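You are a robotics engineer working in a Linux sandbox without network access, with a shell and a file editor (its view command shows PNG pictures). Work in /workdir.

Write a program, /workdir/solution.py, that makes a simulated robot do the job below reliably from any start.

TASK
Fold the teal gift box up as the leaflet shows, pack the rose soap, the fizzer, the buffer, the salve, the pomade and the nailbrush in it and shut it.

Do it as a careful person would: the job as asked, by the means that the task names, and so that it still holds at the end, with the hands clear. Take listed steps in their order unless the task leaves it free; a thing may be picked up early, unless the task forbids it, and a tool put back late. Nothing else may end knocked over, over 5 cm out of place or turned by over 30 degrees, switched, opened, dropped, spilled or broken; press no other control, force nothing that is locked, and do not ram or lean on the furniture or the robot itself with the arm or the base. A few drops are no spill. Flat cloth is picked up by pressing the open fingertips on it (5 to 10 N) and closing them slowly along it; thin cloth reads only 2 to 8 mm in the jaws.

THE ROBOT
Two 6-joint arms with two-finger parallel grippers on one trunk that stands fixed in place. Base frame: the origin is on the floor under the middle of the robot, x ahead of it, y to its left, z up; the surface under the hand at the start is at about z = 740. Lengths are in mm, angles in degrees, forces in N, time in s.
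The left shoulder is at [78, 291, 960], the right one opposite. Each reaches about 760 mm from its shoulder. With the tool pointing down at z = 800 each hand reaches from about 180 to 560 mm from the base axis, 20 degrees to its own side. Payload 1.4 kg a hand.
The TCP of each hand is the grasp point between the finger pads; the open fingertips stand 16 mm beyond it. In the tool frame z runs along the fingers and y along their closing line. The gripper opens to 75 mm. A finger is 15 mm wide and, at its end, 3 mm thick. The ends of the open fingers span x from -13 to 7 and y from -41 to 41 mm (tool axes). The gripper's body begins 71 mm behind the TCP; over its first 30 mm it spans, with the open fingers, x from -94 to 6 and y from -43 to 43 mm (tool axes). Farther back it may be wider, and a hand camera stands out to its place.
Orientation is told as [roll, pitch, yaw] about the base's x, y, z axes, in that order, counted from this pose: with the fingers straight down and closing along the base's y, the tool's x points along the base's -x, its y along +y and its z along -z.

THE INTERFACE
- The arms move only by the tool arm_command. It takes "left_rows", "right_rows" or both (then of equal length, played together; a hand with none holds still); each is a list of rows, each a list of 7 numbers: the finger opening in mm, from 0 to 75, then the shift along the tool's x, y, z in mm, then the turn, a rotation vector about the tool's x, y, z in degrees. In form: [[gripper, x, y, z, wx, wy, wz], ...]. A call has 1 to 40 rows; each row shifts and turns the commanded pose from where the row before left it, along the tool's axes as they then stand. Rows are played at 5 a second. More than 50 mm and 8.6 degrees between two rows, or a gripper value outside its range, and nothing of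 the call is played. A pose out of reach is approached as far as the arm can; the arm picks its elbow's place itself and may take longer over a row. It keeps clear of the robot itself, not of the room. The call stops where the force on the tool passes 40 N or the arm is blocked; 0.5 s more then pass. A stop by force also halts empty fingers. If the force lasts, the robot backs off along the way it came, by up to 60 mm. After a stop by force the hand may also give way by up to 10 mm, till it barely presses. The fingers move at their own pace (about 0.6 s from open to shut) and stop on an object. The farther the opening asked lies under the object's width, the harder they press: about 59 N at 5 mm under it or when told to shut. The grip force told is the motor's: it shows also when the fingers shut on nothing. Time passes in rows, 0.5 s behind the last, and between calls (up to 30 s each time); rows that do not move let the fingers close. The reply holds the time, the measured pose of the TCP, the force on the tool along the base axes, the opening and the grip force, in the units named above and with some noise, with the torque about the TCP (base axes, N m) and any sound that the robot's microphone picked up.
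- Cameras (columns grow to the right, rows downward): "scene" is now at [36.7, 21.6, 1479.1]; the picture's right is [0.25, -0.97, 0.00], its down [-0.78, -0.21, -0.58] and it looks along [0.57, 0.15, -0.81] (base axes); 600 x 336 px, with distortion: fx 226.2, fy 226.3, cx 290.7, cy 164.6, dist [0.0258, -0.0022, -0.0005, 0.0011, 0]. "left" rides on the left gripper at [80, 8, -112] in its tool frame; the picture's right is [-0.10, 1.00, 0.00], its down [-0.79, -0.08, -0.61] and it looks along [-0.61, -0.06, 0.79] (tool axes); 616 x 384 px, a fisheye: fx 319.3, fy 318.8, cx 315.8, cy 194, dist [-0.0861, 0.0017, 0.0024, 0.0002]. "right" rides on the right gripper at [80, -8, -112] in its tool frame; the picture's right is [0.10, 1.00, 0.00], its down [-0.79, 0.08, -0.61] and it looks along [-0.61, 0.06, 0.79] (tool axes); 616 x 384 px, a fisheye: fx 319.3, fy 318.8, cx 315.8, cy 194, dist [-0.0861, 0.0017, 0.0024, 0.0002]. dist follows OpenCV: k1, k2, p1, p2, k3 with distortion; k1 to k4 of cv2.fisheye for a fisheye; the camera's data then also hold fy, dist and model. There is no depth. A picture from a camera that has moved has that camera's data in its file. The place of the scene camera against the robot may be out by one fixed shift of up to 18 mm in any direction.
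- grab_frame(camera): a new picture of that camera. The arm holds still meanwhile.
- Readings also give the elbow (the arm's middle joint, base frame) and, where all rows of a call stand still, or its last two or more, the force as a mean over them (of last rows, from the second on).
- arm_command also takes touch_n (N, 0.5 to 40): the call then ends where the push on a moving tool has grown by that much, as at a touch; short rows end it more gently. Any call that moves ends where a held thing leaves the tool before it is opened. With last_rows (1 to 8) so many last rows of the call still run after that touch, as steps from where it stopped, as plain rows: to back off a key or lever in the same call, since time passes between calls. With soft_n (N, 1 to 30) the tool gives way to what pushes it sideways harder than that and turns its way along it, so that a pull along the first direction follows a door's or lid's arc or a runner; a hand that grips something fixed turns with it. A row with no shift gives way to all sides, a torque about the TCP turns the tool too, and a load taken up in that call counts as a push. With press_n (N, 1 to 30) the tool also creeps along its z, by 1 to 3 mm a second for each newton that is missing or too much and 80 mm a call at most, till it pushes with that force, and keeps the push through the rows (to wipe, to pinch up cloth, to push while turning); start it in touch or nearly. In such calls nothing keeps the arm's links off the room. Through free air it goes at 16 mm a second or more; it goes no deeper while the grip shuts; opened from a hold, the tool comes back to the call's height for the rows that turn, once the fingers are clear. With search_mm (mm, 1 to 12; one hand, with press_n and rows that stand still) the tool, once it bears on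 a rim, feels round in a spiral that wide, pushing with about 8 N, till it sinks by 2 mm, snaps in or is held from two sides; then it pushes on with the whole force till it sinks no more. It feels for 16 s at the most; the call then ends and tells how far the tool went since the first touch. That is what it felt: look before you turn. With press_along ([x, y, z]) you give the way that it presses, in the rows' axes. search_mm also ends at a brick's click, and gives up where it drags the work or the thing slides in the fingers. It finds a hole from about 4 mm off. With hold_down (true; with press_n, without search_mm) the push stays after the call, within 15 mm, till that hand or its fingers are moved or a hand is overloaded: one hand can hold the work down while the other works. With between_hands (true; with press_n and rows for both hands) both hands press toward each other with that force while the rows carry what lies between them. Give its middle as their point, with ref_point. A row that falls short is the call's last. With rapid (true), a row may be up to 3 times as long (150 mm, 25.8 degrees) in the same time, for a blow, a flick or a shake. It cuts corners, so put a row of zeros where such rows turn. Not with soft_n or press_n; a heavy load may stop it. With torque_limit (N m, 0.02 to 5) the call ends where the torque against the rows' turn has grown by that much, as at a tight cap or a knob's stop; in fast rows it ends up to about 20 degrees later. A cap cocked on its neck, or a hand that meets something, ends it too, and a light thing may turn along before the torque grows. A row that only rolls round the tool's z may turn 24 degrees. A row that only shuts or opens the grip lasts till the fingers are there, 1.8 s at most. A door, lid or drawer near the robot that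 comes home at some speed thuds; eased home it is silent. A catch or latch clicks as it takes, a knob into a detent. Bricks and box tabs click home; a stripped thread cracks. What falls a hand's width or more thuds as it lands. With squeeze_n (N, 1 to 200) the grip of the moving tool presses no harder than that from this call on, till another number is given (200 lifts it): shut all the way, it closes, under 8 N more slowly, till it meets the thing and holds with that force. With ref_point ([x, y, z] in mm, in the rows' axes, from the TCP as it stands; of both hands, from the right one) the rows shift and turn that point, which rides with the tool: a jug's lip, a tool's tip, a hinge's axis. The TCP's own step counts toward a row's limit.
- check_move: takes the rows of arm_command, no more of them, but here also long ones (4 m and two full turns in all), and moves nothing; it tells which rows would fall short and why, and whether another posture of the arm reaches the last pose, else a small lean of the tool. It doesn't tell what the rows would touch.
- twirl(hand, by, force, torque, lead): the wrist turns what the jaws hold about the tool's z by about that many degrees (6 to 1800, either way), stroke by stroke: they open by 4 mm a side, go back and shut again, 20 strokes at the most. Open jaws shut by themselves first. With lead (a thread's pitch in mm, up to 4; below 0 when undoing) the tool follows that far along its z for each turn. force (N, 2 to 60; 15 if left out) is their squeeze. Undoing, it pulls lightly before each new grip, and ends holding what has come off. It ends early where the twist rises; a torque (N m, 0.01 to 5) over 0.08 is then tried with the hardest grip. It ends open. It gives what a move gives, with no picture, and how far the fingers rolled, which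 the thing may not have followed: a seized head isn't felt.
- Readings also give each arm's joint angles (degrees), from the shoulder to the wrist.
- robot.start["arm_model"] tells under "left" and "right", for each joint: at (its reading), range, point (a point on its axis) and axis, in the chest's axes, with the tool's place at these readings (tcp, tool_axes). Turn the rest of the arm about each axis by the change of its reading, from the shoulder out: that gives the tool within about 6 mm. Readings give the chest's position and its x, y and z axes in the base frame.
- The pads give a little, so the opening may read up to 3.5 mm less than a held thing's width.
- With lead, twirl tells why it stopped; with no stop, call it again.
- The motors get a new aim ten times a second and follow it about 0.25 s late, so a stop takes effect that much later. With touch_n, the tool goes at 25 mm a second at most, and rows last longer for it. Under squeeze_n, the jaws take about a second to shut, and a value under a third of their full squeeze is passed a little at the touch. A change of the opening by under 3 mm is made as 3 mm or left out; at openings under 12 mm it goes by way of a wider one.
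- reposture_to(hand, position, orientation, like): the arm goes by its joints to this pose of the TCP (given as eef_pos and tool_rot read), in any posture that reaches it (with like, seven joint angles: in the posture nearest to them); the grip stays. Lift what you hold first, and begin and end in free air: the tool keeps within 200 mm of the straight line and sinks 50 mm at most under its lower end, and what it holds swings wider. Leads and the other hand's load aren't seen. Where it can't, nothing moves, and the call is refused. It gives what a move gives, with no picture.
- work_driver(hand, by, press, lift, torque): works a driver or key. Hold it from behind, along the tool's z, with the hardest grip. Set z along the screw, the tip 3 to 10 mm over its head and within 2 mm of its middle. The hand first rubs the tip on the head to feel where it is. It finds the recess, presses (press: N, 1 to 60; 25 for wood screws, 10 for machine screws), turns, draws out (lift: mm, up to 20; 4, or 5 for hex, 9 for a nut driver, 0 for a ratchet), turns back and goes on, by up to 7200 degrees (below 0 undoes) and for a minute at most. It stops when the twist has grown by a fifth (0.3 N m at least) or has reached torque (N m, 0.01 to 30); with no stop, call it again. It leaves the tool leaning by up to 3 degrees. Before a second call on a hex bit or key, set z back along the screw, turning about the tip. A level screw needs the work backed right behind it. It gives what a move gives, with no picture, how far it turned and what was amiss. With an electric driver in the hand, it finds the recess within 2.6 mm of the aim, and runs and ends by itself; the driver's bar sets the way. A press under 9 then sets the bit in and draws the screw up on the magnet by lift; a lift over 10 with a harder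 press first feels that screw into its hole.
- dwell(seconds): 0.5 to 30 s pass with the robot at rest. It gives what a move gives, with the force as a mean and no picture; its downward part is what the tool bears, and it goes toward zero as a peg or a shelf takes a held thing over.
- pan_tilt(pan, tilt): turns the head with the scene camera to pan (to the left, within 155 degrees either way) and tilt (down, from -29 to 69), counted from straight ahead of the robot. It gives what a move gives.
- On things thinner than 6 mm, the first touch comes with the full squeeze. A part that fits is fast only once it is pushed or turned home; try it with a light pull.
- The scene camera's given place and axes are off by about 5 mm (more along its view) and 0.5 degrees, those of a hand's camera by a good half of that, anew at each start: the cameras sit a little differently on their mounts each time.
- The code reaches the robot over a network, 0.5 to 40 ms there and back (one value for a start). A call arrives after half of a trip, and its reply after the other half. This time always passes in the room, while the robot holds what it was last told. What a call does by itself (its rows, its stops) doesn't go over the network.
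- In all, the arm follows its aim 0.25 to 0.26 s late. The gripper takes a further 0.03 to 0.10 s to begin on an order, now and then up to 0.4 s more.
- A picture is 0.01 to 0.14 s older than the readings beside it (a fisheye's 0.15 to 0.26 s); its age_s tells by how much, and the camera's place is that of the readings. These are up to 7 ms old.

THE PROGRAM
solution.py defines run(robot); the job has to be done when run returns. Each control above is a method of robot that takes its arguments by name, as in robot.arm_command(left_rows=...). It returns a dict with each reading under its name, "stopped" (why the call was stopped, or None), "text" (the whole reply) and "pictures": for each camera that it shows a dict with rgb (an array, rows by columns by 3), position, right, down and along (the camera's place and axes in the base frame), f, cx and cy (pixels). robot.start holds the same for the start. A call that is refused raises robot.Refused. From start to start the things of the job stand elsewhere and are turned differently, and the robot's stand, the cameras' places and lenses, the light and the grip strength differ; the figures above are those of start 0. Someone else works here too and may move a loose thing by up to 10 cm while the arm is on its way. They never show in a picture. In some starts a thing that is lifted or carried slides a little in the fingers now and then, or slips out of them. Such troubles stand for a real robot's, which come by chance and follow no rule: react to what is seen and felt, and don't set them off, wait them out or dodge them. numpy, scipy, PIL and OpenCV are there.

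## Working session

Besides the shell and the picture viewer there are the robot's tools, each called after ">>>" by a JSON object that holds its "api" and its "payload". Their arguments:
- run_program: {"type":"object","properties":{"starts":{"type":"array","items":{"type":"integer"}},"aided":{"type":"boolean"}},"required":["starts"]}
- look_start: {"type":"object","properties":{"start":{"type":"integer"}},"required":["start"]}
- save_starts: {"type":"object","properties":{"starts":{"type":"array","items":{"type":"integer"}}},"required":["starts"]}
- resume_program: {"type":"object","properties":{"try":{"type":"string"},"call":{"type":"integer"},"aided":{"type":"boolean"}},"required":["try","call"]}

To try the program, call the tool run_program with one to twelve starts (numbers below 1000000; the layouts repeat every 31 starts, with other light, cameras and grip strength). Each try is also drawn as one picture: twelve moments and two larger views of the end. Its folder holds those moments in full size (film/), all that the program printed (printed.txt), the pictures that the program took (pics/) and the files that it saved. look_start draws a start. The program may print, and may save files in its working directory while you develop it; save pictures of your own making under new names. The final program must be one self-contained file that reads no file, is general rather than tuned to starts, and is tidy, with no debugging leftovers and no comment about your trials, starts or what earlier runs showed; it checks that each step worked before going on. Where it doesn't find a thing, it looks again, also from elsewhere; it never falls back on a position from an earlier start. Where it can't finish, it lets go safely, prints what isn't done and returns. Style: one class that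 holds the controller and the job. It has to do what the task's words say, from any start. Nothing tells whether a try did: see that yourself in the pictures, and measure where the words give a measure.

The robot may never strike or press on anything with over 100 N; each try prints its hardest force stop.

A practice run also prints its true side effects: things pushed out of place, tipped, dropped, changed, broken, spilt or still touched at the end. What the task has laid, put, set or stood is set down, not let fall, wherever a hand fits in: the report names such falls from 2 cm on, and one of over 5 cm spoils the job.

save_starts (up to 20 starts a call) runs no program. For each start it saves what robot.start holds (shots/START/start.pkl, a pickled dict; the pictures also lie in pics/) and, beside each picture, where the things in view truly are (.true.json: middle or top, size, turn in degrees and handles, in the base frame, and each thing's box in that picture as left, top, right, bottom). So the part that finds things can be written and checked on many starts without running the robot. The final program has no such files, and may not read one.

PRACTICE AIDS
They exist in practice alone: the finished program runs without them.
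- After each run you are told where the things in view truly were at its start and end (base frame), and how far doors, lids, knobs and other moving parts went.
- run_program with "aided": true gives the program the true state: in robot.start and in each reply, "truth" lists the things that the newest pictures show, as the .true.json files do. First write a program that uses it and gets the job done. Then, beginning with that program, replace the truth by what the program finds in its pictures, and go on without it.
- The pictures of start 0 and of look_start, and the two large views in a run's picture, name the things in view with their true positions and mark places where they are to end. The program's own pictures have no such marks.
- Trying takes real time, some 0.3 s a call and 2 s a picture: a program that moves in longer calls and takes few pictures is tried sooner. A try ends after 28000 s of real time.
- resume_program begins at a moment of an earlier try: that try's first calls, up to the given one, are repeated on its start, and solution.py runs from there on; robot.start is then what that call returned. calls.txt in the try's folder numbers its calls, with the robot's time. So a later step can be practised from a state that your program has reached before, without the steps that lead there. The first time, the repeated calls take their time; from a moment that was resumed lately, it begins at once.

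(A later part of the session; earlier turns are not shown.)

View /workdir/v/a.png

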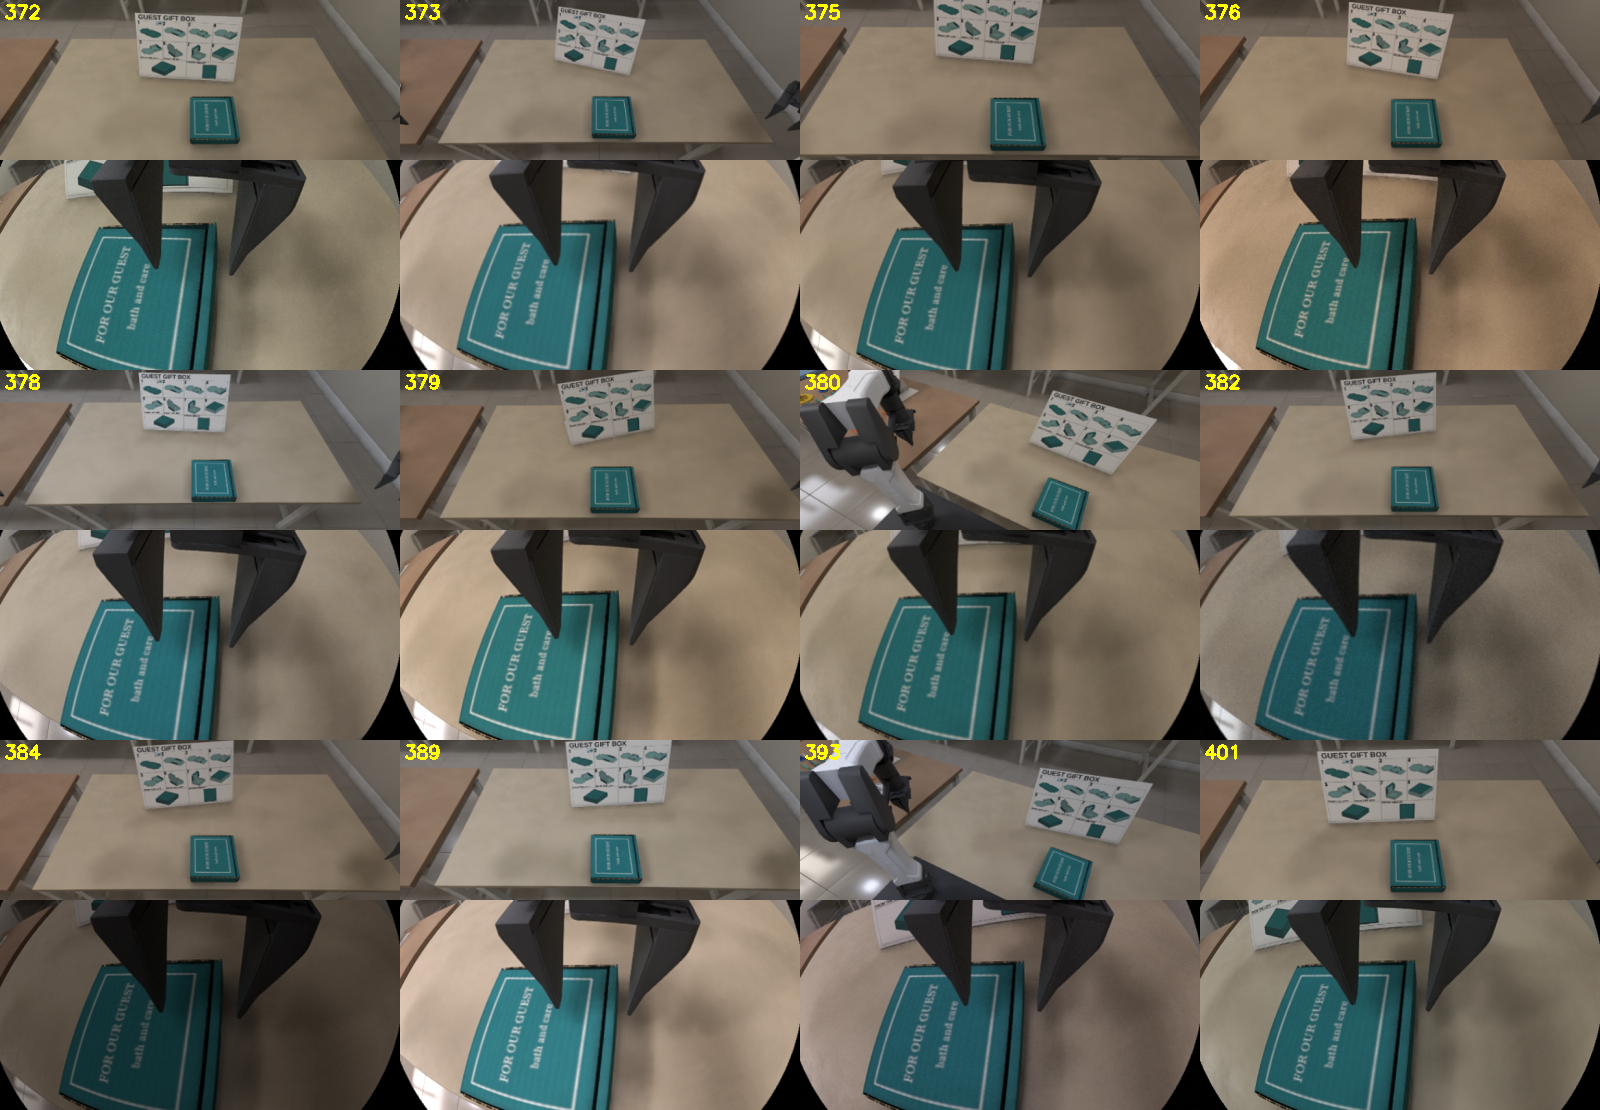

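```bash
cd /workdir && for s in 376 380 382 384; do echo "#### $s"; grep -B6 -A2 MISHAP runs/113_start$s/trace.txt | cut -c1-330; done
```

```text
#### 376
 . 166 drag r at -8 -48 7 e -2 -3 -1 F 0 0 1 g0/0 f0 
 F377,-47/1 look 175 r q0.99 far wall~-2(0) 
[2 g57 f11 e-3 5 -1 ][15 g56 f10 e-4 6 -2 ][30 g34 f0 e-10 6 -6 ] look 185 r q1.00 far wall~10(0) 
  !! 189 stops so far: 1, the hardest at 40 N | stopped (right hand): the force on the tool passed its limit at 40 N (the readings are from after the stop); the commanded pose is now the measured one
Could not far_wall: stopped (right hand): the force on the tool passed its limit at 40 N (the readings are from after the stop); the commanded pose is now the measured one

 MISHAP 189 stopped (right hand): the force on the tool passed its limit at 40 N (the readings are fro [('pinch', 1279), ('pry', 1298), ('wait', 801), ('heed', 758)]
 . 190 release l at -47 550 255 e 0 -0 -0 F -0 -0 0 g0/0 f39 
 . 191 release l at -53 547 285 e -0 -0 0 F -0 -0 1 g0/0 f39 
#### 380
 look 652 l q0.97 near wing~-5(0) 
[2 g40 f14 e-3 3 -2 ][15 g40 f11 e-3 4 -3 ][30 g37 f14 e-4 6 -3 ][45 g37 f11 e-4 6 -2 ][58 g37 f11 e-3 6 -2 ] look 664 l q0.98 near wing~30(0) 
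[2 g34 f16 e1 3 -2 ][15 g34 f13 e1 4 -2 ][30 g30 f13 e2 5 -3 ]LLL[45 g15 f0 e9 5 -7 ][58 g15 f0 e5 6 -3 ] look 681 l q0.97 near wing~68(0) 
[-2 g43 f1 e-1 4 -2 ][3 g40 f0 e-5 5 -2 ][8 g40 f0 e-5 5 -2 ][14 g40 f0 e-6 6 -2 ][21 g36 f0 e-5 6 -3 ][28 g36 f0 e-7 6 -2 ][35 g32 f0 e-6 7 -3 ][42 g30 f0 e-7 7 -1 ][46 g18 f0 e-5 7 -5 ]  !! 693 stops so far: 1, the hardest at 40 N | stopped in row 3 (left hand): the force on the tool passed its limit at 40 N (the readings are 
[46 g8 f15 e0 0 0 ]Could not lid_edges: stopped in row 3 (left hand): the force on the tool passed its limit at 40 N (the readings are from after the stop); the commanded pose is now the measured one

 MISHAP 693 stopped in row 3 (left hand): the force on the tool passed its limit at 40 N (the readings [('fold', 1338), ('pinch', 1279), ('bend_over', 1314), ('heed', 758)]
 . 694 release r at -138 -399 255 e -0 -0 -0 F -0 0 0 g30/30 f0 
 . 695 release r at -142 -396 284 e 0 0 -1 F -0 0 2 g30/30 f0 
--
 . 697 release l at -69 261 4 e -2 -1 -1 F 0 0 -0 g70/70 f0 
 . 698 release l at -49 255 33 e 17 -5 -21 F -1 1 5 g70/70 f0 
 F391,-109/-2 look 709 l q0.99 near wing~87(0) 
[-2 g39 f0 e-4 3 -2 ][3 g39 f0 e-4 4 -2 ][8 g39 f0 e-5 4 -2 ][14 g39 f0 e-5 5 -3 ][21 g39 f0 e-6 5 -2 ][28 g35 f0 e-5 6 -3 ][35 g35 f0 e-6 6 -1 ][42 g30 f0 e-5 6 -2 ][46 g14 f0 e-3 6 -5 ]  !! 724 stops so far: 2, the hardest at 40 N | stopped in row 3 (left hand): the force on the tool passed its limit at 40 N (the readings are 
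[46 g7 f20 e0 0 0 ]Could not lid_edges: stopped in row 3 (left hand): the force on the tool passed its limit at 40 N (the readings are from after the stop); the commanded pose is now the measured one

 MISHAP 724 stopped in row 3 (left hand): the force on the tool passed its limit at 40 N (the readings [('fold', 1338), ('pinch', 1279), ('bend_over', 1314), ('heed', 758)]
 . 725 release r at -135 -397 251 e 0 0 -0 F -0 0 0 g30/30 f0 
 . 726 release r at -140 -395 281 e -0 -0 1 F -0 0 1 g30/30 f0 
#### 382
[2 g52 f14 e2 -1 2 ][15 g35 f0 e-4 -3 -0 ] look 209 r q0.98 far wall~3(0) 
[2 g50 f13 e4 1 1 ][15 g49 f10 e2 -2 -1 ][30 g34 f0 e0 -3 -3 ] look 220 r q1.00 far wall~7(0) 
[2 g47 f9 e5 -1 1 ][15 g46 f12 e3 -3 -0 ][30 g46 f8 e4 -3 0 ][45 g44 f12 e3 -2 -0 ][58 g44 f10 e2 -2 -1 ] look 233 r q1.00 far wall~32(0) 
  !! 239 stops so far: 1, the hardest at 40 N | stopped in row 1 (right hand): the force on the tool passed its limit at 40 N (the readings are from after the stop); the commanded pose is now the measured one
Could not far_wall: stopped in row 1 (right hand): the force on the tool passed its limit at 40 N (the readings are from after the stop); the commanded pose is now the measured one

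 MISHAP 239 stopped in row 1 (right hand): the force on the tool passed its limit at 40 N (the reading [('fold', 1338), ('pinch', 1279), ('pry', 1297), ('heed', 758)]
 . 240 release l at -290 513 253 e 0 0 -0 F -0 -0 0 g0/0 f0 
 . 241 release l at -292 509 281 e 1 -1 -1 F -0 -0 1 g0/0 f0 
--
 . 926 touch_down r at 122 -360 9 e -1 -1 4 F 1 0 -6 g60/60 f0 
 . 927 touch_down r at 121 -360 11 e -2 -1 0 F 0 -0 1 g60/60 f0 
 z-0 . 928 take r at 123 -360 14 e -0 -1 1 F 0 -0 2 g60/60 f0 
 . 929 grip r at 124 -360 15 e 1 -1 2 F 0 -0 1 g0/0 f13 
 p8 g0/36 f13Could not pack: the fizzer is not held

 MISHAP 930 the fizzer is not held [('fetch', 1915), ('take', 2204), ('take', 1875), ('check_hold', 1881)]
 . 931 release l at -132 493 260 e 1 -1 0 F -0 0 -0 g75/75 f0 
 . 932 release l at -134 490 282 e 1 -1 0 F -0 -0 0 g75/75 f0 
#### 384
 . 986 grip r at 169 -337 12 e -2 0 0 F -0 0 3 g36/0 f7 
 . 988 take r at 166 -337 67 e -2 -0 -5 F -1 0 4 g36/0 f7 
 p8 g36/36 f7 . 989 go_above r at 51 -40 71 e -2 1 -1 F 0 0 -3 g36/0 f7 
 look 991 r q0.00 
Could not pack: the box is not where it was

 MISHAP 991 the box is not where it was [('pack', 2038), ('pack_item', 2023), ('look', 2174), ('look', 1048)]
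 . 993 go_above r at 166 -338 71 e -2 -1 -0 F -0 -0 0 g36/0 f7 
 . 994 touch_down r at 169 -338 33 e -2 -1 -0 F -0 -0 -1 g36/0 f7 
--
 . 1047 grip r at -12 -385 14 e -1 1 0 F -0 -1 3 g34/0 f12 
 . 1049 take r at -12 -384 72 e -1 1 -2 F -0 -1 4 g34/0 f12 
 p2 g34/34 f12 . 1050 go_above r at -1 -28 71 e -1 1 -2 F -0 0 -0 g34/0 f11 
 look 1052 r q0.00 
Could not pack: the box is not where it was

 MISHAP 1052 the box is not where it was [('pack', 2038), ('pack_item', 2023), ('look', 2174), ('look', 1048)]
 . 1054 go_above r at -12 -384 72 e -1 2 -2 F -0 -1 2 g34/0 f11 
 . 1055 touch_down r at -13 -385 34 e -3 2 -2 F -0 -0 -1 g34/0 f12 
```

```bash
cd /workdir && cat src/b_motion.py
```

```text
class BoxPacker:
    """The two-arm controller and the job.  A step that cannot be done raises RuntimeError."""

    def __init__(self, robot):
        self.robot = robot
        self.reading = robot.start
        self.arms = {}
        for hand in SIDE:
            self.arms[hand] = SimpleNamespace(cal=CAL_MEAN.copy(), opening=75.0, box=None)
            self.resync(hand)
        self.head = np.eye(4)  # correction of the scene camera's given place
        self.casts = {}  # each camera's colour cast
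        self.box = np.eye(4)  # mirrored when the lid lies to the robot's right
        self.angles = dict.fromkeys(CREASES, 0.0)
        self.worked = set()  # creases that the present step may have changed
        self.nudge = 0.0  # shift of the present step's station toward a hand that fell short
        self.clicks = 0
        self.locked = {}  # angles that the tabs have fixed
        self.front_hand, self.lid_hand = "right", "left"
        self.items = [SimpleNamespace(**dict(zip(ITEM_FIELDS, row)), packed=False) for row in ITEMS]
        self.load = None  # the hand that carries an item, and where it took it
        self.table = None
        self.set_share = 0.68  # share of a fold beyond its elastic range that the card keeps

    # ------------------------------------------------------------------ motion

    def joints(self, hand):
        """Joint readings, made finer by the tool's pose, less what a push bends the arm by."""
        angles = Rotation.from_euler("xyz", self.reading[hand + "_tool_rot"], degrees=True)
        R = angles.as_matrix() @ np.diag([-1.0, 1.0, -1.0])
        fine = inverse_kinematics(hand, np.array(self.reading[hand + "_eef_pos"]), R)
        read = np.delete(self.reading[hand + "_joint angles"], 2)
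        read = read if fine is None else np.clip(fine, read - 0.05, read + 0.05)
        return read - self.arms[hand].bend

    def opening(self, hand):
        return self.reading[hand + "_opening"]

    def resync(self, hand):
        """Take the measured pose as the commanded one."""
        arm = self.arms[hand]
        arm.bend, arm.doubtful = np.zeros(6), True
        arm.goal = self.joints(hand)
        arm.command = forward_kinematics(hand, arm.goal)[:2]
        arm.lead, arm.push, arm.point, arm.queue = np.zeros(6), np.zeros(3), TIP, []

    def abandon(self, hand):
        """Drop a hand's queued moves; its command and its push stay as they are."""
        arm = self.arms[hand]
        arm.goal, arm.lead, arm.queue = self.joints(hand), np.zeros(6), []

    def cut_short(self, hand, command, count):
        """Note that only so many of the queued moves that follow a command were made."""
        arm = self.arms[hand]
        arm.command = [command, *(entry[1:] for entry in arm.queue[:count])][-1]
        arm.doubtful = True
        self.abandon(hand)
        if np.linalg.norm(arm.push) < 4:
            self.resync(hand)

    def feel_command(self, hand):
        """After a stop, find the exact command again: moving joints trail it by their friction."""
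        arm = self.arms[hand]
        if arm.doubtful:
            arm.doubtful = False
            trails, goal = [], arm.goal
            for way in (1, -1):
                self.add_goal(hand, goal + (way + 1) * JOINT_FRICTION * [1, -1, 1, -1, 1, 1])
                self.play()
                trails.append(inverse_kinematics(hand, *arm.command) - self.joints(hand))
            q = inverse_kinematics(hand, *arm.command) - np.mean(trails, 0)
            arm.command = forward_kinematics(hand, q)[:2]

    def pose(self, hand, point=TIP, q=None):
        """Where a point of the tool is, and the tool's axes."""
        p, R, _ = true_pose(hand, self.joints(hand) if q is None else q, self.arms[hand].cal)
        return p + R @ point, R

    def solve(self, hand, p, R, point=TIP):
        return true_joints(hand, p - R @ point, R, self.arms[hand].cal)

    def spheres(self, hand, q=None):
        q = self.joints(hand) if q is None else q
        return arm_spheres(hand, q, self.arms[hand].cal, self.opening(hand))

    def add_row(self, hand):
        """Queue the command that holds the goal against friction and gives the wanted push."""
        arm = self.arms[hand]
        p, R, places, axes = forward_kinematics(hand, arm.goal)
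        torque = np.cross(axes, p + R @ arm.point - places) @ arm.push / 1000
        arm.bend = torque * JOINT_GIVE
        q = arm.goal + arm.lead + arm.bend + np.degrees(torque / JOINT_STIFFNESS)
        p, R = forward_kinematics(hand, np.clip(q, JOINT_LOW, JOINT_HIGH))[:2]
        arm.queue.append((arm.opening, p, R))

    def add_goal(self, hand, q):
        arm = self.arms[hand]
        step = q - arm.goal
        limit = np.maximum(JOINT_FRICTION, abs(arm.lead) - 0.1 * abs(step))
        arm.lead = np.clip(arm.lead + 3 * step, -limit, limit)
        arm.goal = q
        self.add_row(hand)

    def add_line(self, hand, p=None, R=None, point=None, opening=None, push=None, step=15.0):
        """Queue a straight move of a point of the tool; what is not given stays as it is."""
        arm = self.arms[hand]
        arm.point = arm.point if point is None else point
        arm.opening = arm.opening if opening is None else float(np.clip(opening, 0, 75))
        p0, R0 = self.pose(hand, arm.point, arm.goal)
        push0 = arm.push
        shift = np.zeros(3) if p is None else p - p0
        twist = np.zeros(3) if R is None else turn_vector(R0.T @ R)
        more = np.zeros(3) if push is None else push - push0
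        rows = [shift / step, twist / min(4, step / 2), more / min(4, step / 2)]
        count = int(np.linalg.norm(rows, axis=1).max()) + 1
        for t in np.arange(1, count + 1) / count:
            q = self.solve(hand, p0 + shift * t, R0 @ turn(twist * t), arm.point)
            if joint_margin(q) < -5:
                self.play()
                raise RuntimeError(f"the {hand} hand cannot reach")
            arm.push = push0 + more * t
            self.add_goal(hand, q)

    def next_rows(self, hand):
        """The rows that lead through as many of the queued poses as one call takes."""
        arm, rows = self.arms[hand], []
        while len(rows) < min(40, len(arm.queue)):
            (p, R), (opening, p1, R1) = arm.command, arm.queue[len(rows)]
            shift, twist = R.T @ (p1 - p), turn_vector(R.T @ R1)
            parts = max(1, np.linalg.norm(shift) / 48, np.linalg.norm(twist) / 8.4)
            arm.command = p + R @ shift / parts, R @ turn(twist / parts)
            if parts > 1:
                arm.queue.insert(len(rows), (opening, *arm.command))
            rows.append(np.r_[opening, shift / parts, twist / parts].tolist())
        return rows

    def heed(self, reply):
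        """Take in a reply.  A stop by force can come with any; it resets both hands' commands."""
        self.reading = {**self.reading, **reply}
        self.clicks += reply["text"].count("click")
        if reply["stopped"] and "left the tool" not in reply["text"]:
            for hand in SIDE:
                self.resync(hand)
            raise RuntimeError(reply["stopped"])
        return reply

    def play(self, **options):
        """Send the queued moves of both arms, and check that they were carried out."""
        while any(arm.queue for arm in self.arms.values()):
            before = {hand: arm.command for hand, arm in self.arms.items()}
            rows = {hand: self.next_rows(hand) for hand in SIDE if self.arms[hand].queue}
            done = max(map(len, rows.values()))
            for hand, own in rows.items():
                own += [[own[-1][0]] + [0.0] * 6] * (done - len(own))
            named = {hand + "_rows": own for hand, own in rows.items()}
            try:
                text = self.heed(self.robot.arm_command(**named, **options))["text"]
            except self.robot.Refused as refusal:
                for hand, arm in self.arms.items():
                    arm.command, arm.queue = before[hand], []
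                raise RuntimeError(refusal) from refusal
            emptied = re.search(r"stopped in row (\d+).*left the tool", text)
            if emptied:
                done = int(emptied[1]) - 1
            elif "short by" in text:
                last = max(map(int, re.findall(r"row (\d+)", text)), default=done)
                for hand in rows:
                    self.cut_short(hand, before[hand], last - (f"{hand} hand out" in text))
                raise RuntimeError("an arm fell short of its way")
            for hand, arm in self.arms.items():
                arm.queue = arm.queue[done:]
                if emptied:
                    arm.command = forward_kinematics(hand, self.joints(hand) + arm.bend)[:2]
                    arm.doubtful = True
                    self.add_row(hand)

    def grip(self, hand, opening, squeeze=15.0):
        self.arms[hand].opening = float(np.clip(opening, 0, 75))
        self.add_row(hand)
        self.play(squeeze_n=squeeze)

    def move(self, hand, *where, squeeze=None, **how):
        self.add_line(hand, *where, **how)
        self.play(**({"squeeze_n": squeeze} if squeeze else {}))

    def wait(self, seconds=0.5):
        self.heed(self.robot.dwell(seconds=seconds))

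    def settle(self, hand, tolerance=1.2):
        """Take out what friction has left between the goal and the arm."""
        arm = self.arms[hand]
        for _ in range(3):
            miss = self.pose(hand)[0] - self.pose(hand, q=arm.goal)[0]
            if np.linalg.norm(miss) < tolerance:
                break
            error = arm.goal - self.joints(hand)
            way = np.sign(error)
            lead = way * np.clip(way * arm.lead + abs(error), 0.7 * JOINT_FRICTION, 3.0)
            arm.lead = np.where(abs(error) < 0.07, arm.lead, lead)
            self.add_row(hand)
            self.play()

    def insist(self, hand, limit, tolerance=2.5):
        """Push harder, up to a limit, until the tool is at its goal.  Tells if it got there."""
        arm = self.arms[hand]
        for last in (False, False, False, False, True):
            miss = self.pose(hand, arm.point, arm.goal)[0] - self.pose(hand, arm.point)[0]
            if last or np.linalg.norm(miss) < tolerance:
                return np.linalg.norm(miss) < tolerance
            p, R, places, axes = forward_kinematics(hand, arm.goal)
            levers = np.cross(axes, p + R @ arm.point - places)
            push = arm.push + np.linalg.solve(levers.T / JOINT_STIFFNESS @ levers, 1000 * miss)
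            self.move(hand, push=push * min(1.0, limit / np.linalg.norm(push)), step=3.0)

    def headroom(self, hand, q, height, card):
        """How far the hand is above a height over the table, above the box and above the deck."""
        spheres = self.spheres(hand, q)[:-12]
        x, y, z, radius = *place(np.linalg.inv(self.box), spheres[:, :3]).T, spheres[:, 3]
        under = (abs(card[:, 1:2] - y) < radius + 25) & (abs(x) < radius + 125)
        floor = np.maximum(height, (under * card[:, 2:]).max(0) + 22)
        floor = np.maximum(floor, (spheres[:, 0] - radius < DECK_X) * (DECK_Z + 22 - TABLE))
        return (z - radius - floor).min()

    def add_swing(self, hand, goal, height=60.0, opening=None):
        """Queue a move by the joints, arched so that the hand passes over everything."""
        if joint_margin(goal) < 0:
            raise RuntimeError(f"the {hand} hand cannot reach")
        arm = self.arms[hand]
        arm.opening = arm.opening if opening is None else opening
        card = card_points(panel_frames(np.eye(4), self.angles))
        count = int(abs((goal - arm.goal) / [3.0, 3.0, 4.0, 5.0, 5.0, 6.0]).max() * 1.3) + 2
        t, up = np.linspace(0, 1, count + 1), np.array([0.0, -1.0, 0.0, 0.0, 0.0, 0.0])
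        path = arm.goal + np.outer(t - 0.06 * sin(360 * t), goal - arm.goal)
        needed = [
            next((a for a in range(45) if self.headroom(hand, q + a * up, height, card) > 0), 45)
            for q in path
        ]
        arch = (needed - 2.5 * count * abs(t - t[:, None])).max(1)
        rise = [path[0] + a * up for a in np.arange(2.5, arch[1], 2.5)]
        fall = [goal + a * up for a in np.arange(0, max(arch[-2], 1), 2.5)[::-1]]
        for q in (*rise, *(path + np.outer(arch, up))[1:-1], *fall):
            self.add_goal(hand, q)

    def park(self, *hands):
        for hand in hands:
            if abs(self.arms[hand].goal - PARKED).max() > 0.01:
                self.add_swing(hand, PARKED, 100.0)
        self.play()
        for hand in hands:
            self.feel_command(hand)

    @staticmethod
    def box_pose(box, at, along, side, offset=np.zeros(3)):
        """Room pose for a pose in the box frame; offset leads from the tip to the point meant."""
        B = box[:3, :3]
        R = tool_axes(B @ along, B @ side)
        return place(box, at), R, TIP + R.T @ B @ offset

    def add_reach(self, hand, *pose, push=None, **how):
        """Queue a straight move in the box frame, as this hand last saw the box."""
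        box = self.arms[hand].box
        push = None if push is None else box[:3, :3] @ push
        self.add_line(hand, *self.box_pose(box, *pose), push=push, **how)

    def reach(self, hand, *pose, squeeze=None, **how):
        self.add_reach(hand, *pose, **how)
        self.play(**({"squeeze_n": squeeze} if squeeze else {}))

    def hover(self, hand, *pose, height=60.0, opening=None):
        self.arms[hand].box = self.box
        self.add_swing(hand, self.solve(hand, *self.box_pose(self.box, *pose)), height, opening)
        self.play()

    def margin(self, hand, *pose):
        return joint_margin(self.solve(hand, *self.box_pose(self.box, *pose)))

    def in_box(self, hand):
        """Where the tool's working point is in the box frame."""
        arm = self.arms[hand]
        return place(np.linalg.inv(arm.box), self.pose(hand, arm.point)[0])

    def lift(self, hand, height=75.0):
        """Stop pressing and go straight up."""
        arm = self.arms[hand]
        self.add_line(hand, push=np.zeros(3))
        p = self.pose(hand, arm.point, arm.goal)[0]
        self.move(hand, np.r_[p[:2], max(p[2], TABLE + height)], step=12.0)
```

```bash
cd /workdir && cat src/d_fold.py
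```

```text
    # ----------------------------------------------------------------- folding

    def slant(self, hand, *spots):
        """Finger and camera directions, in the box frame, for work at some spots.

        The tool leans toward its shoulder, no more than it must.
        """
        out = place(self.box, np.mean(spots, 0)) - SHOULDER[hand]
        out = self.box[:3, :3].T @ unit(out * [1, 1, 0])
        slants = [(out * sin(lean) - EZ * cos(lean), -out) for lean in range(0, 45, 4)]
        spots = [spot + z * EZ for spot in spots for z in (0, 70)]
        return max(slants, key=lambda s: min(18, *(self.margin(hand, spot, *s) for spot in spots)))

    def hold(self, hand, spot, force, slant=None):
        """Press the box to the table with a fingertip."""
        spot = np.array([*spot, CARD])
        slant = slant or self.slant(hand, spot)
        self.hover(hand, spot + 75 * EZ, *slant, opening=0.0)
        self.look(hand)
        self.add_reach(hand, spot + 5 * EZ, *slant, step=10.0)
        self.reach(hand, spot, *slant, push=-force * EZ, step=2.0)

    def withdraw(self, *hands):
        for hand in hands:
            self.lift(hand)
        self.park(*hands)

    def station(self, name):
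        """Where the box is within reach for a part of the work, with as much of it on the table
        as that allows."""
        (least, most, y), mirror = STATIONS[name], SIDE[self.lid_hand]
        x = max(np.clip(self.table.edge + 112, least, most), self.table.edge + 48)
        return frame(np.diag([1.0, mirror, 1.0]), [x, y * mirror + self.nudge, TABLE])

    def drag(self, spots, start, goal, force, far):
        """Lead the pressed fingertips from one pose of the box to another; pull harder if they lag.

        They go a little beyond the goal, because they slip on the card.
        """
        twist = turn_vector(goal[:3, :3] @ start[:3, :3].T)
        for hand, spot in spots.items():
            first = self.pose(hand, q=self.arms[hand].goal)[0] - place(start, spot)
            way = place(goal, spot) - place(start, spot)
            self.add_line(hand, push=force * (0.33 * way / max(np.linalg.norm(way), 15) - EZ))
            for t in np.linspace(0, 1.12 + 4 / far, int(far / 8) + 3)[1:]:
                middle = start[:3, 3] * (1 - t) + goal[:3, 3] * t
                box = frame(turn(twist * t) @ start[:3, :3], middle)
                self.add_line(hand, place(box, spot) + first)
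        self.play()
        for _ in range(3):
            for hand, arm in self.arms.items():
                lag = np.clip(self.pose(hand, q=arm.goal)[0] - self.pose(hand)[0], -25, 25)
                self.add_line(hand, push=arm.push + lag * [0.08, 0.08, 0], step=1.5)
            self.play()
        for hand in spots:
            self.add_line(hand, self.pose(hand)[0] + 3 * EZ, push=0 * EZ)
        self.play()
        self.box = goal

    def slide_blank(self, station):
        """Slide the blank to a station, with a fingertip of each hand pressed on it."""
        goal = self.station(station)
        for force, tolerance in ((7, 12), (7, 12), (11, 14), (15, 17), (15, 20), (7, 25)):
            self.find_box()
            start, spots, ends, slants = self.box, {}, {}, {}
            for hand, y in ((self.front_hand, -25), (self.lid_hand, 230)):
                cramped = DECK_X + 135 - place(start, y * EY)[0]
                spots[hand] = np.array([np.clip(cramped, 0, 70), y, CARD])
                ends[hand] = place(np.linalg.inv(start) @ goal, spots[hand])
            far = max(np.linalg.norm(ends[hand] - spot) for hand, spot in spots.items())
            if far < tolerance:
                return
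            for hand, spot in spots.items():
                slants[hand] = self.slant(hand, spot, 1.2 * ends[hand] - 0.2 * spot)
                self.hover(hand, spot + 70 * EZ, *slants[hand], opening=0.0)
            for hand, spot in spots.items():
                self.look(hand)
                self.reach(hand, spot + 4 * EZ, *slants[hand], step=10.0)
            for hand, spot in spots.items():
                self.add_reach(hand, spot, *slants[hand], push=-force * EZ, step=1.6)
            self.play()
            self.drag(spots, start, goal, force, far)
            for hand in spots:
                self.lift(hand)
        raise RuntimeError("the blank does not slide into place")

    @staticmethod
    def pinch_pose(plan, roll, gap, height=0.0, back=None):
        """One fingertip stands back from a crease; the other is rolled up about it."""
        outward, tilt = plan.panel.outward, plan.twist * max(roll - 10, 0)
        across = outward * cos(roll) + EZ * sin(roll)
        along = (outward * sin(roll) - EZ * cos(roll)) * cos(tilt) + plan.side * sin(tilt)
        height += CARD / 2 + 2 * sin(roll) + 4 * abs(sin(tilt))
        anchor = plan.spot - (back or plan.back) * outward + height * EZ
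        return anchor, along, plan.side, -across * gap / 2

    @staticmethod
    def pinch_gap(plan, roll, angle):
        """The opening at which such a pinch holds its panel at an angle."""
        ahead = angle - roll
        if ahead < 90:
            return plan.back * cos(roll) + plan.panel.length * cos(ahead) + CARD / 2 * sin(ahead)
        return (CARD / 2 + plan.back * sin(angle) + CARD * cos(angle)) / sin(ahead)

    def elbow_room(self, hand, name, plan):
        """How far the opened hand stays from the other raised panels at the end of a pinch."""
        q = self.solve(hand, *self.box_pose(self.box, *self.pinch_pose(plan, plan.roll, 35)))
        if q is None:
            return -99.0
        spheres = arm_spheres(hand, q, self.arms[hand].cal, 35)
        card = card_points(panel_frames(self.box, self.angles))
        others = EDGES.carried[EDGES.owners, CREASES.index(name)] == 0
        card = card[others & (card[:, 2] > TABLE + 10), None]
        return (np.linalg.norm(spheres[:, :3] - card, axis=2) - spheres[:, 3]).min(initial=10.0)

    def pinches(self, hand, name, goal, skew):
        """The pinches within reach along a crease, with the hand askew to it by some degrees."""
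        panel, angle = PANELS[name], max(self.angles[name], 0.0)
        tangent = np.cross(EZ, panel.outward)
        for shift, way, twist in product(range(-36, 37, 18), (1, -1), (0, -0.5, 0.5)):
            for roll in range(58 if angle < LOW else 46, 9, -4):
                plan = SimpleNamespace(panel=panel, angle=angle, twist=twist, roll=roll)
                plan.side = turn(skew * EZ) @ tangent * way
                plan.spot = panel.crease + shift * tangent
                plan.back, plan.goal, plan.limit = 5.0, roll + angle, goal
                if angle >= LOW:
                    back = (panel.length - 12) * sin(goal - roll) / sin(roll)
                    plan.back, plan.goal = min(back, 48.0, 68 - panel.length * cos(angle)), goal
                poses = [ABOVE, (-6, 70, 8), (10, 70, 15), (roll, 70)]
                poses.append((roll, self.pinch_gap(plan, roll, plan.goal)))
                worst = min(self.margin(hand, *self.pinch_pose(plan, *pose)) for pose in poses)
                if worst > 2:
                    room = self.elbow_room(hand, name, plan)
                    plan.merit = roll + room + 0.1 * min(worst, 20)
                    plan.merit -= 0.02 * abs(shift) + 6 * abs(twist)
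                    yield plan
                    if room > 8 or roll <= 46:
                        break

    def plan_pinch(self, hand, name, goal, liked):
        """The pinch in which the hand can roll farthest, rather with its camera on a liked side."""
        for skew in (0, 4, -4, 9, -9):
            plans = list(self.pinches(hand, name, goal, skew))
            if plans:
                return max(plans, key=lambda plan: plan.merit + 5 * plan.side @ liked)
        self.nudge = np.clip(self.nudge + 14 * SIDE[hand], -42, 42)
        raise RuntimeError(f"the {name} is out of reach")

    def pinch(self, hand, plan):
        """Pin the card at a crease with one finger and fold the panel up with the other.

        Gives the angle that the panel was folded to.
        """
        pose, gap_at = partial(self.pinch_pose, plan), partial(self.pinch_gap, plan)
        width = gap_at(0, plan.angle)
        gap = min(75.0, width + 10)
        level, above = -np.degrees(plan.dip / gap), 8 + plan.panel.length * sin(plan.angle)
        self.add_reach(hand, *pose(level, gap, above), opening=gap, step=10.0)
        self.reach(hand, *pose(level, gap, 7), step=10.0)
        self.settle(hand, 2.5)
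        self.add_reach(hand, *pose(level, gap), push=-4.0 * EZ, step=1.2)
        self.reach(hand, *pose(level, gap), push=-20.0 * EZ, step=6.0)
        roll = self.pry(hand, plan) if plan.angle < LOW else self.bend_over(hand, plan, level)
        held = self.opening(hand)
        reached = min(np.arange(roll, 180.0), key=lambda angle: abs(gap_at(roll, angle) - held - 4))
        self.add_line(hand, push=-11.0 * EZ)
        for gap in np.linspace(held, 70, 8)[1:]:
            self.add_reach(hand, *pose(roll, gap), opening=gap, push=-5.0 * EZ * (gap < 70))
        self.add_reach(hand, *pose(max(roll - 10, 10), 70, 15))
        self.reach(hand, *pose(*ABOVE), opening=75.0)
        return 0.0 if plan.angle < 15 and held < width - 16 else reached

    def pry(self, hand, plan):
        """Take a low panel between its crease and its edge, and roll it up."""
        pose = partial(self.pinch_pose, plan)
        if plan.squeeze > 15:
            plan.back = 0.0  # so hard a squeeze draws the pinning fingertip into the crease
        width = self.pinch_gap(plan, 0, plan.angle)
        least = self.pinch_gap(plan, plan.roll, plan.limit) - 2 if plan.angle >= 15 else 0.0
        asked, level = np.clip(least, width - 20, width - 8), -np.degrees(plan.dip / (width - 2))
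        self.reach(hand, *pose(level, width - 2), opening=asked, squeeze=plan.squeeze)
        self.wait()
        for roll in np.minimum([2, 15, 30, 45, 60], plan.roll):
            squeeze = min(plan.squeeze, 15.0)
            self.reach(hand, *pose(roll, self.opening(hand) + 2), step=4.5, squeeze=squeeze)
            lost = plan.angle < 15 and self.opening(hand) < width - 15
            if roll == plan.roll or lost:
                return roll

    def bend_over(self, hand, plan, level):
        """Close the fingers while rolling, so that the outer one pushes a raised panel over."""
        closing = 8.0
        for roll in np.minimum([level, 3, 8, 14, 21, 28, 35, 42] + [50] * 6, plan.roll):
            gap = self.opening(hand)
            angle = plan.goal if roll == plan.roll else min(plan.goal, roll + 78)
            asked = max(gap - closing - 10, self.pinch_gap(plan, roll, angle) - 4)
            pose = self.pinch_pose(plan, roll, max(gap - closing, asked) + 2)
            self.reach(hand, *pose, opening=asked, push=-20.0 * EZ, step=4.0, squeeze=13.0)
            closing = np.clip(gap - self.opening(hand), 0, 8)
            wedged = np.hypot(*self.reading[hand + "_force"][:2]) > 12
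            if roll == plan.roll and (closing < 1 or wedged):
                break
        return roll

    def fold(self, hand, name, rest, limit, slack=4):
        """Fold a panel over, at most to limit, until it stays within slack of the angle rest."""
        side, misses, station = EZ, 0, self.box[:3, 3]
        for _ in range(12):
            angle = self.angles[name]
            goal = min(limit if angle > 50 else 125, 18 + rest / self.set_share)
            plan = self.plan_pinch(hand, name, goal, side)
            if side @ plan.side < 0.5:
                side = plan.side
                self.hover(hand, *self.pinch_pose(plan, *ABOVE), opening=75.0)
                self.look(hand, name)
                continue
            if angle > rest - slack:
                break
            if np.linalg.norm(self.box[:3, 3] - station) > 45:
                raise RuntimeError("the box has slid away")
            plan.dip, plan.squeeze = PRIES[misses % len(PRIES)] if angle < 8 else (1.6, 24.0)
            reached = self.pinch(hand, plan)
            self.angles[name] = max(angle, (reached - 18) * self.set_share)
            self.look(hand, name)
            if reached > goal - 6 and angle >= LOW:
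                self.set_share = float(np.clip(self.angles[name] / (goal - 18), 0.5, 0.9))
            misses += self.angles[name] < angle + 3
            if self.angles[name] > rest - slack or goal == limit < reached + 8:
                break
        if self.angles[name] < rest - 20:
            raise RuntimeError(f"the {name} does not stay up")

    def fold_side_wall(self, name):
        self.slide_blank(name)
        self.fold(self.front_hand, name, 84, 143, slack=8)

    def ear_pose(self, name, angle, height=0.0):
        """The fingers stand astride an ear, which is turned to an angle."""
        panel = PANELS[name]
        wall = (self.angles[panel.parent] + 86) / 2
        T = panel_frames(np.eye(4), {**self.angles, name: angle, panel.parent: wall})[name]
        way = np.sign(panel.crease[0])
        side = way * (panel.outward * cos(max(angle, 20)) - way * EX * sin(max(angle, 20)))
        top = place(T, [144 * way, *panel.crease[1:]] + 38 * panel.outward)
        return top + height * EZ, -EZ, side, 19 * EZ - 6 * side

    def fold_ear(self, hand, name):
        """Turn an ear in between the nearly shut fingers, which spares the wall that bears it."""
        pose = partial(self.ear_pose, name)
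        self.hover(hand, *pose(30, 40), opening=60.0)
        self.look(hand, name)
        for goal in (147, 152, 156):
            angle = max(self.angles[name], 0.0)
            if angle > 62:
                return
            self.add_reach(hand, *pose(angle, 25), opening=70.0)
            self.reach(hand, *pose(angle), step=8.0)
            self.settle(hand, 5.0)
            self.grip(hand, 5.0)
            for now in np.linspace(angle, goal, 16):
                self.add_reach(hand, *pose(now))
            self.play()
            for now in np.linspace(goal, 75, 8):
                self.add_reach(hand, *pose(now), opening=5.0 if now > 115 else 18.0)
            self.reach(hand, *pose(75, 45), opening=50.0, step=8.0)
            self.angles[name] = 72.0
            self.look(hand, name)
        raise RuntimeError(f"the {name} does not stay in")

    def fold_ears(self):
        self.slide_blank("ears")
        for end, hand, y in (("front", self.front_hand, 200), ("back", self.lid_hand, -160)):
            self.hold(OTHER[hand], (0, y), 12.0)
            for side in ("far", "near"):
                self.fold_ear(hand, f"{side} {end} ear")
            self.withdraw(*SIDE)
```

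```bash
cd /workdir && cat src/c_sight.py; cat replay.py; cat vl.py
```

```text
    # ------------------------------------------------------------------- sight

    def snap(self, camera):
        """Take a picture, take out its colour cast and give it the camera's calibrated place."""
        self.wait()
        picture = self.heed(self.robot.grab_frame(camera=camera))["pictures"][camera]
        u, _, v = np.linalg.svd(np.column_stack([picture[k] for k in ("right", "down", "along")]))
        view = SimpleNamespace(
            camera=camera,
            rgb=np.array(picture["rgb"], np.float32),
            focal=np.array([picture["f"], picture.get("fy", picture["f"])]),
            centre=np.array([picture["cx"], picture["cy"]]),
            distortion=np.array(picture.get("dist", [0.0] * 5), float),
            fisheye=picture.get("model") == "fisheye",
            mount=frame(u @ v, picture["position"]),
            arms=np.vstack([self.spheres(hand) for hand in SIDE]),
        )
        if camera in SIDE:
            view.joints = self.joints(camera)
            p, R = forward_kinematics(camera, view.joints)[:2]
            view.mount = np.linalg.inv(frame(R, p)) @ view.mount
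        T = self.camera_frame(view)
        view.axes, view.eye = T[:3, :3], T[:3, 3]
        if camera not in self.casts:
            self.casts[camera] = self.colour_cast(view)
        view.rgb /= self.casts[camera]
        r, g, b = cv2.split(blurred(view.rgb, 0.7))
        view.teal = np.clip((np.minimum(g, b) - r - 0.3 * abs(g - b)) / (g + b + 10) / 0.22, 0, 1)
        return view

    def colour_cast(self, view):
        """How much a camera tints the grey gripper or deck, beyond what reflections explain."""
        if view.camera in SIDE:
            points = [self.pose(view.camera, [6, y, -84])[0] for y in range(-12, 13, 3)]
        else:
            points = [(100, y, DECK_Z) for y in range(-150, 151, 30)]
        grey = np.median(sample(blurred(view.rgb, 4), project(view, [points]))[0], 0) + 1
        tint = np.log(grey / grey[1]) - (view.camera == "scene") * DECK_TINT
        return np.exp(0.75 * (tint - np.clip(tint, -0.05, 0.05)))

    def camera_frame(self, view, cal=None):
        if view.camera == "scene":
            return self.head @ view.mount
        cal = self.arms[view.camera].cal if cal is None else cal
        p, R, _ = true_pose(view.camera, view.joints, cal)
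        return frame(R, p) @ view.mount @ frame(turn(cal[15:18]), cal[18:21])

    @staticmethod
    def laid_flat(box):
        """The nearest pose in which the box's floor lies on the table."""
        x = unit(box[:3, 0] * [1, 1, 0])
        y = np.cross(EZ, x) * np.sign(np.linalg.det(box))
        return frame(np.column_stack([x, y, EZ]), [*box[:2, 3], TABLE])

    def box_guesses(self, view, yaws, shapes):
        """Poses and shapes in which the box covers the largest teal patch, the best first."""
        labels = cv2.connectedComponents(np.uint8(view.teal > 0.5))[1]
        pixels = np.argwhere(np.ones(labels.shape)[::4, ::4]) * 4
        rays = sight_lines(view, pixels[:, ::-1])
        spots = at_height(view, rays, TABLE)
        near = (abs(spots[:, :2] - [420, 0]) < [330, 520]).all(1) & unhidden(view, rays)
        rays, spots, labels = rays[near], spots[near], labels[tuple(pixels[near].T)]
        if not labels.any():
            return []
        patch = labels == np.bincount(labels)[1:].argmax() + 1
        guesses = []
        for yaw, angles in product(yaws, shapes):
            box = frame(turn(yaw * EZ) @ self.box[:3, :3], spots[patch].mean(0))
            for _ in range(3):
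                covered = np.isfinite(cast(view.eye, rays, panel_frames(box, angles))).any(0)
                if covered.any():
                    box[:3, 3] += spots[patch].mean(0) - spots[covered].mean(0)
            guesses.append(((covered != patch).sum(), box, angles))
        return [guess[1:] for guess in sorted(guesses, key=lambda guess: guess[0])]

    @staticmethod
    def scan_creases(view, fit, pivot, spread, names):
        """Improve a fit by trying every angle for some of the creases.

        Folding a side wall right over bends its ears backward, so these are tried with it.
        """
        steep = [name for name in names if fit.angles[name] > 70]
        most = {name: 0 for name in EARS if PANELS[name].parent in steep}
        most.update(dict.fromkeys(names, 120))
        for name in sorted(most, key=CREASES.index):
            shut = {"back wall": 92, "lid": min(181 - fit.angles["back wall"], 97)}
            support = {}
            for angle in np.arange(shut.get(name, most[name]), -33 if name in EARS else -2, -4.0):
                frames = panel_frames(fit.box, {**fit.angles, name: angle})
                points, away, _, clear = outline(view, frames)
                found = find_edges(view, points, away, clear, 4)[1] if clear.any() else clear
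                support[angle] = (found - 0.4) @ clear
            for angle in sorted(support, key=support.get)[-2:]:
                angles = {**fit.angles, name: angle}
                other = fit_box(view, fit.box, angles, pivot, spread, (6, 4, 3))
                if other.support > fit.support + 0.04 * abs(other.angles[name] - fit.angles[name]):
                    fit = other
        return fit

    def find_box(self, yaws=range(-40, 41, 10), changed=()):
        """With both arms out of the way, find the box in the scene camera's picture."""
        self.park(*SIDE)
        shapes = [self.angles]
        if "back wall" in changed:
            changed = [name for name in changed if name != "flap"]  # it is edge on from here
            for back, lid in product((0, 32, 52, 70, 88), (0, 25, 50, 70, 90)):
                shapes.append({**self.angles, "back wall": back, "lid": lid})
        doubt = 1.0 if np.allclose(self.head, np.eye(4)) else 0.01
        loose = 0.1 + 10.0 * np.isin(CREASES, changed)
        spread = np.r_[20, 20, doubt * np.array([12, 0.5, 0.5]), 8, loose]
        for pan, tilt in ((0, 62), (15, 52), (-15, 52)):
            self.heed(self.robot.pan_tilt(pan=pan, tilt=tilt))
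            view = self.snap("scene")
            guesses = (self.box, self.angles), *self.box_guesses(view, yaws, shapes)[:5]
            fits = [
                fit_box(view, box, angles, box[:3, 3], spread, (10, 6, 4, 2, 2))
                for box, angles in guesses
            ]
            fit = max(fits, key=lambda fit: fit.support)
            fit = self.scan_creases(view, fit, fit.box[:3, 3], spread, changed)
            if fit.quality > 0.7:
                self.box, self.angles = self.laid_flat(fit.box), {**fit.angles, **self.locked}
                self.head = self.box @ np.linalg.inv(fit.box) @ self.head
                return
        raise RuntimeError("the box cannot be found")

    def refit(self, view, tip, changed):
        """Fit the box to a close view, in which some creases may be far from their last angles."""
        loose = [0.3 + 0.03 * abs(self.angles[n]) * (n not in self.locked) for n in CREASES]
        loose += 15.0 * np.isin(CREASES, list(changed))
        loose += 6.0 * np.array([n in EARS and PANELS[n].parent in changed for n in CREASES])
        spread = np.r_[8, 8, 2.5, 0.4, 0.4, 3, loose]
        fit = fit_box(view, self.box, self.angles, tip, spread, (30, 16, 8, 4, 3))
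        return self.scan_creases(view, fit, tip, spread, changed)

    def look(self, hand, *changed, least=0.6):
        """Measure the box from a hand's camera; changed are creases that were just worked."""
        self.worked.update(changed)
        self.feel_command(hand)
        view, tip = self.snap(hand), self.pose(hand)[0]
        fit = self.refit(view, tip, changed)
        if fit.quality < 0.8 and self.worked != set(changed):
            wider = self.refit(view, tip, self.worked)
            fit = wider if wider.quality > 0.85 else fit
        if fit.quality < least:
            raise RuntimeError("the box is not where it was")
        self.arms[hand].box, self.box = fit.box, self.laid_flat(fit.box)
        self.angles = {**fit.angles, **self.locked}

    def viewpoints(self, hand, count):
        """Well spread postures from which a hand's camera sees much of the flat blank."""
        random = np.random.default_rng(1)
        postures = []
        for _ in range(1500):
            heading = turn(EZ * (random.uniform(-115, 115) - 30 * SIDE[hand]))
            R = turn([*random.uniform(-32, 32, 2), 0]) @ heading @ tool_axes(-EZ, -EX)
            target = place(self.box, [random.uniform(-70, 70), random.uniform(-110, 250), 0])
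            eye = target - R @ [-0.4, 0.0, 0.92] * random.uniform(190, 300)
            tip = eye - R @ [80.0, 0.0, -128.0]
            q = self.solve(hand, tip, R)
            if tip[2] > TABLE + 55 and tip[1] * SIDE[hand] > -120 and joint_margin(q) > 5:
                x, room = self.spheres(hand, q)[:-12, 0], self.headroom(hand, q, 55.0, EDGES.points)
                if x.max() < 530 and x.min() > 150 and room > 0:
                    postures.append((eye[2], q))
        postures = np.array([q for _, q in sorted(postures, key=lambda entry: -entry[0])])
        chosen = list(postures[:1])
        while len(chosen) < min(count, len(postures)):
            apart = np.linalg.norm((postures[:, None] - chosen) * [1, 1, 1, 1, 1.5, 0.7], axis=2)
            chosen.append(postures[apart.min(1).argmax()])
        return chosen[:1] + sorted(chosen[1:], key=lambda q: q[5] * -np.sign(chosen[0][5]))

    def calibrate_arm(self, hand):
        """Learn the arm's and its camera's errors from pictures of the flat blank."""
        arm = self.arms[hand]
        spread = np.r_[25, 25, 15, 4, 4, 4, [0.1] * len(CREASES)]
        sightings = []

        def misfit(cal):
            errors = [(cal - CAL_MEAN) / CAL_SPREAD]
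            for view, tip, box, weight in sightings:
                moved = frame(view.axes, view.eye) @ np.linalg.inv(self.camera_frame(view, cal))
                D = moved @ self.box @ np.linalg.inv(box)
                errors.append(weight @ np.r_[place(D, tip) - tip, turn_vector(D[:3, :3])])
            return np.concatenate(errors)

        for q in self.viewpoints(hand, 12):
            self.add_swing(hand, q, opening=0.0)
            self.play()
            view, tip = self.snap(hand), self.pose(hand)[0]
            fit = fit_box(view, self.box, self.angles, tip, spread, (50, 40, 25, 12, 6, 3, 3))
            if fit.quality > 0.65:
                seen = np.linalg.inv(fit.information[:6, :6] + np.diag(spread[:6] ** -2))
                doubt = seen + np.diag([0.4] * 3 + [0.08] * 3) ** 2
                sightings.append((view, tip, fit.box, np.linalg.cholesky(np.linalg.inv(doubt)).T))
                arm.cal = least_squares(misfit, arm.cal, loss="soft_l1", f_scale=2, max_nfev=8).x
        self.park(hand)
        return len(sightings) >= 8 and np.median(abs(misfit(arm.cal))) < 1.8

    def calibrate(self):
        """Find the flat blank and calibrate both arms on it."""
        self.find_box(range(0, 360, 10))
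        self.box[:3, 0] *= np.sign(self.box[0, 0])
        self.lid_hand = "left" if self.box[1, 1] > 0 else "right"
        self.front_hand = OTHER[self.lid_hand]
        for hand in SIDE:
            for _ in range(3):
                before = self.box
                calibrated = self.calibrate_arm(hand)
                self.find_box()
                if calibrated and abs((self.box - before) * [200, 200, 0, 1]).max() < 2.5:
                    break
            else:
                raise RuntimeError(f"the {hand} arm cannot be calibrated")

"""offline helpers on the real source: load(run) -> (start, log); Replay robot gives logged replies in order"""
import glob,pickle,sys
exec(''.join(open(f).read() for f in sorted(glob.glob('/workdir/src/[a-z]*.py'))))
STATE=None;STEPS=None;RETRY=False
def rundir(n): return sorted(glob.glob(f"/workdir/runs/{n}*"))[0]
def load(n):
    start,log=pickle.load(open(rundir(n)+'/log.pkl','rb'))
    for l in log:
        for p in l[3].get('pictures',{}).values():
            if p['rgb'].ndim<3: p['rgb']=cv2.imdecode(p['rgb'],1)
    return start,log
def mark(n,m): return pickle.loads(pickle.load(open(rundir(n)+'/marks.pkl','rb'))[m])
class Replay:
    mock=True
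    class Refused(Exception): pass
    def __init__(s,n,at=0):
        s.start,s.log=load(n); s.i=0; s.seek(at)
    def seek(s,at): s.i=next((i for i,l in enumerate(s.log) if l[0]>at),0)
    def __getattr__(s,k):
        def f(**a):
            j=next(i for i in range(s.i,len(s.log)) if s.log[i][1]=='grab_frame')
            if k=='grab_frame': s.i=j+1; return s.log[j][3]
            return s.log[j-1][3]
        return f
def view_at(d,r,call):
    r.seek(call-1); cam=r.log[r.i][2]['camera']; d.robot=r; return d.snap(cam)
def draw(view,box,angles,reach=3,sc=1.5):
    im=cv2.resize(np.uint8(view.rgb[...,::-1]),None,fx=sc,fy=sc,interpolation=cv2.INTER_CUBIC)
    P,A,O,F=outline(view,panel_frames(box,angles))
    if len(P):
        px,found=find_edges(view,P,A,F,reach)
        for a,b,f,fr in zip(project(view,P),px,found,F):
            cv2.circle(im,tuple(np.int32(np.round((a+.5)*sc-.5))),1,((0,255,0) if fr else (255,255,0)) if f and np.linalg.norm(a-b)<1.5 else ((0,0,255) if fr else (255,0,255)),-1)
    return im[::-1,::-1].copy() if view.camera!='scene' else im
def tile(ims,cols,out='/workdir/v/a.png'):
    H=max(i.shape[0] for i in ims);W=max(i.shape[1] for i in ims); o=np.zeros((-(-len(ims)//cols)*H,cols*W,3),np.uint8)
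    for k,i in enumerate(ims): o[k//cols*H:k//cols*H+i.shape[0],k%cols*W:k%cols*W+i.shape[1]]=i
    cv2.imwrite(out,o)
def state(spec):
    n,m=spec.split(':'); r=Replay(n); d=BoxPacker(r); st=mark(n,m); st.pop('n'); restore(d,st); return d
def gap_between(a,b): return (np.linalg.norm(a[:,None,:3]-b[:,:3],axis=2)-a[:,3:]-b[:,3]).min()
_sc=BoxPacker.scan_creases
def _scan(s,*a):
    s.fit=_sc(*a); return s.fit
BoxPacker.scan_creases=_scan
"""vl.py run call[,call..] [scale]: redo looks offline and draw them"""
from replay import *
run_=sys.argv[1]; ims=[]
M=pickle.load(open(rundir(run_)+'/marks.pkl','rb'))
for c in sys.argv[2].split(','):
    c,*ch=c.split(':'); c=int(c); ch=[x.replace('_',' ') for x in ch]
    r=Replay(run_); d=BoxPacker(r); st=pickle.loads(M.get(str(c-2)) or M[str(c-4)]); st.pop('n'); restore(d,st)
    d.feel_command=lambda h:0; v=view_at(d,r,c); r.seek(c-1)
    try: d.look(v.camera,*ch)
    except RuntimeError as e: print(e)
    print(c,'q%.2f'%d.fit.quality,{k:round(a) for k,a in d.fit.angles.items() if abs(a)>2})
    ims.append(draw(v,d.fit.box,d.fit.angles,sc=float(sys.argv[3]) if len(sys.argv)>3 else 1.2))
tile(ims,min(2,len(ims)))
```

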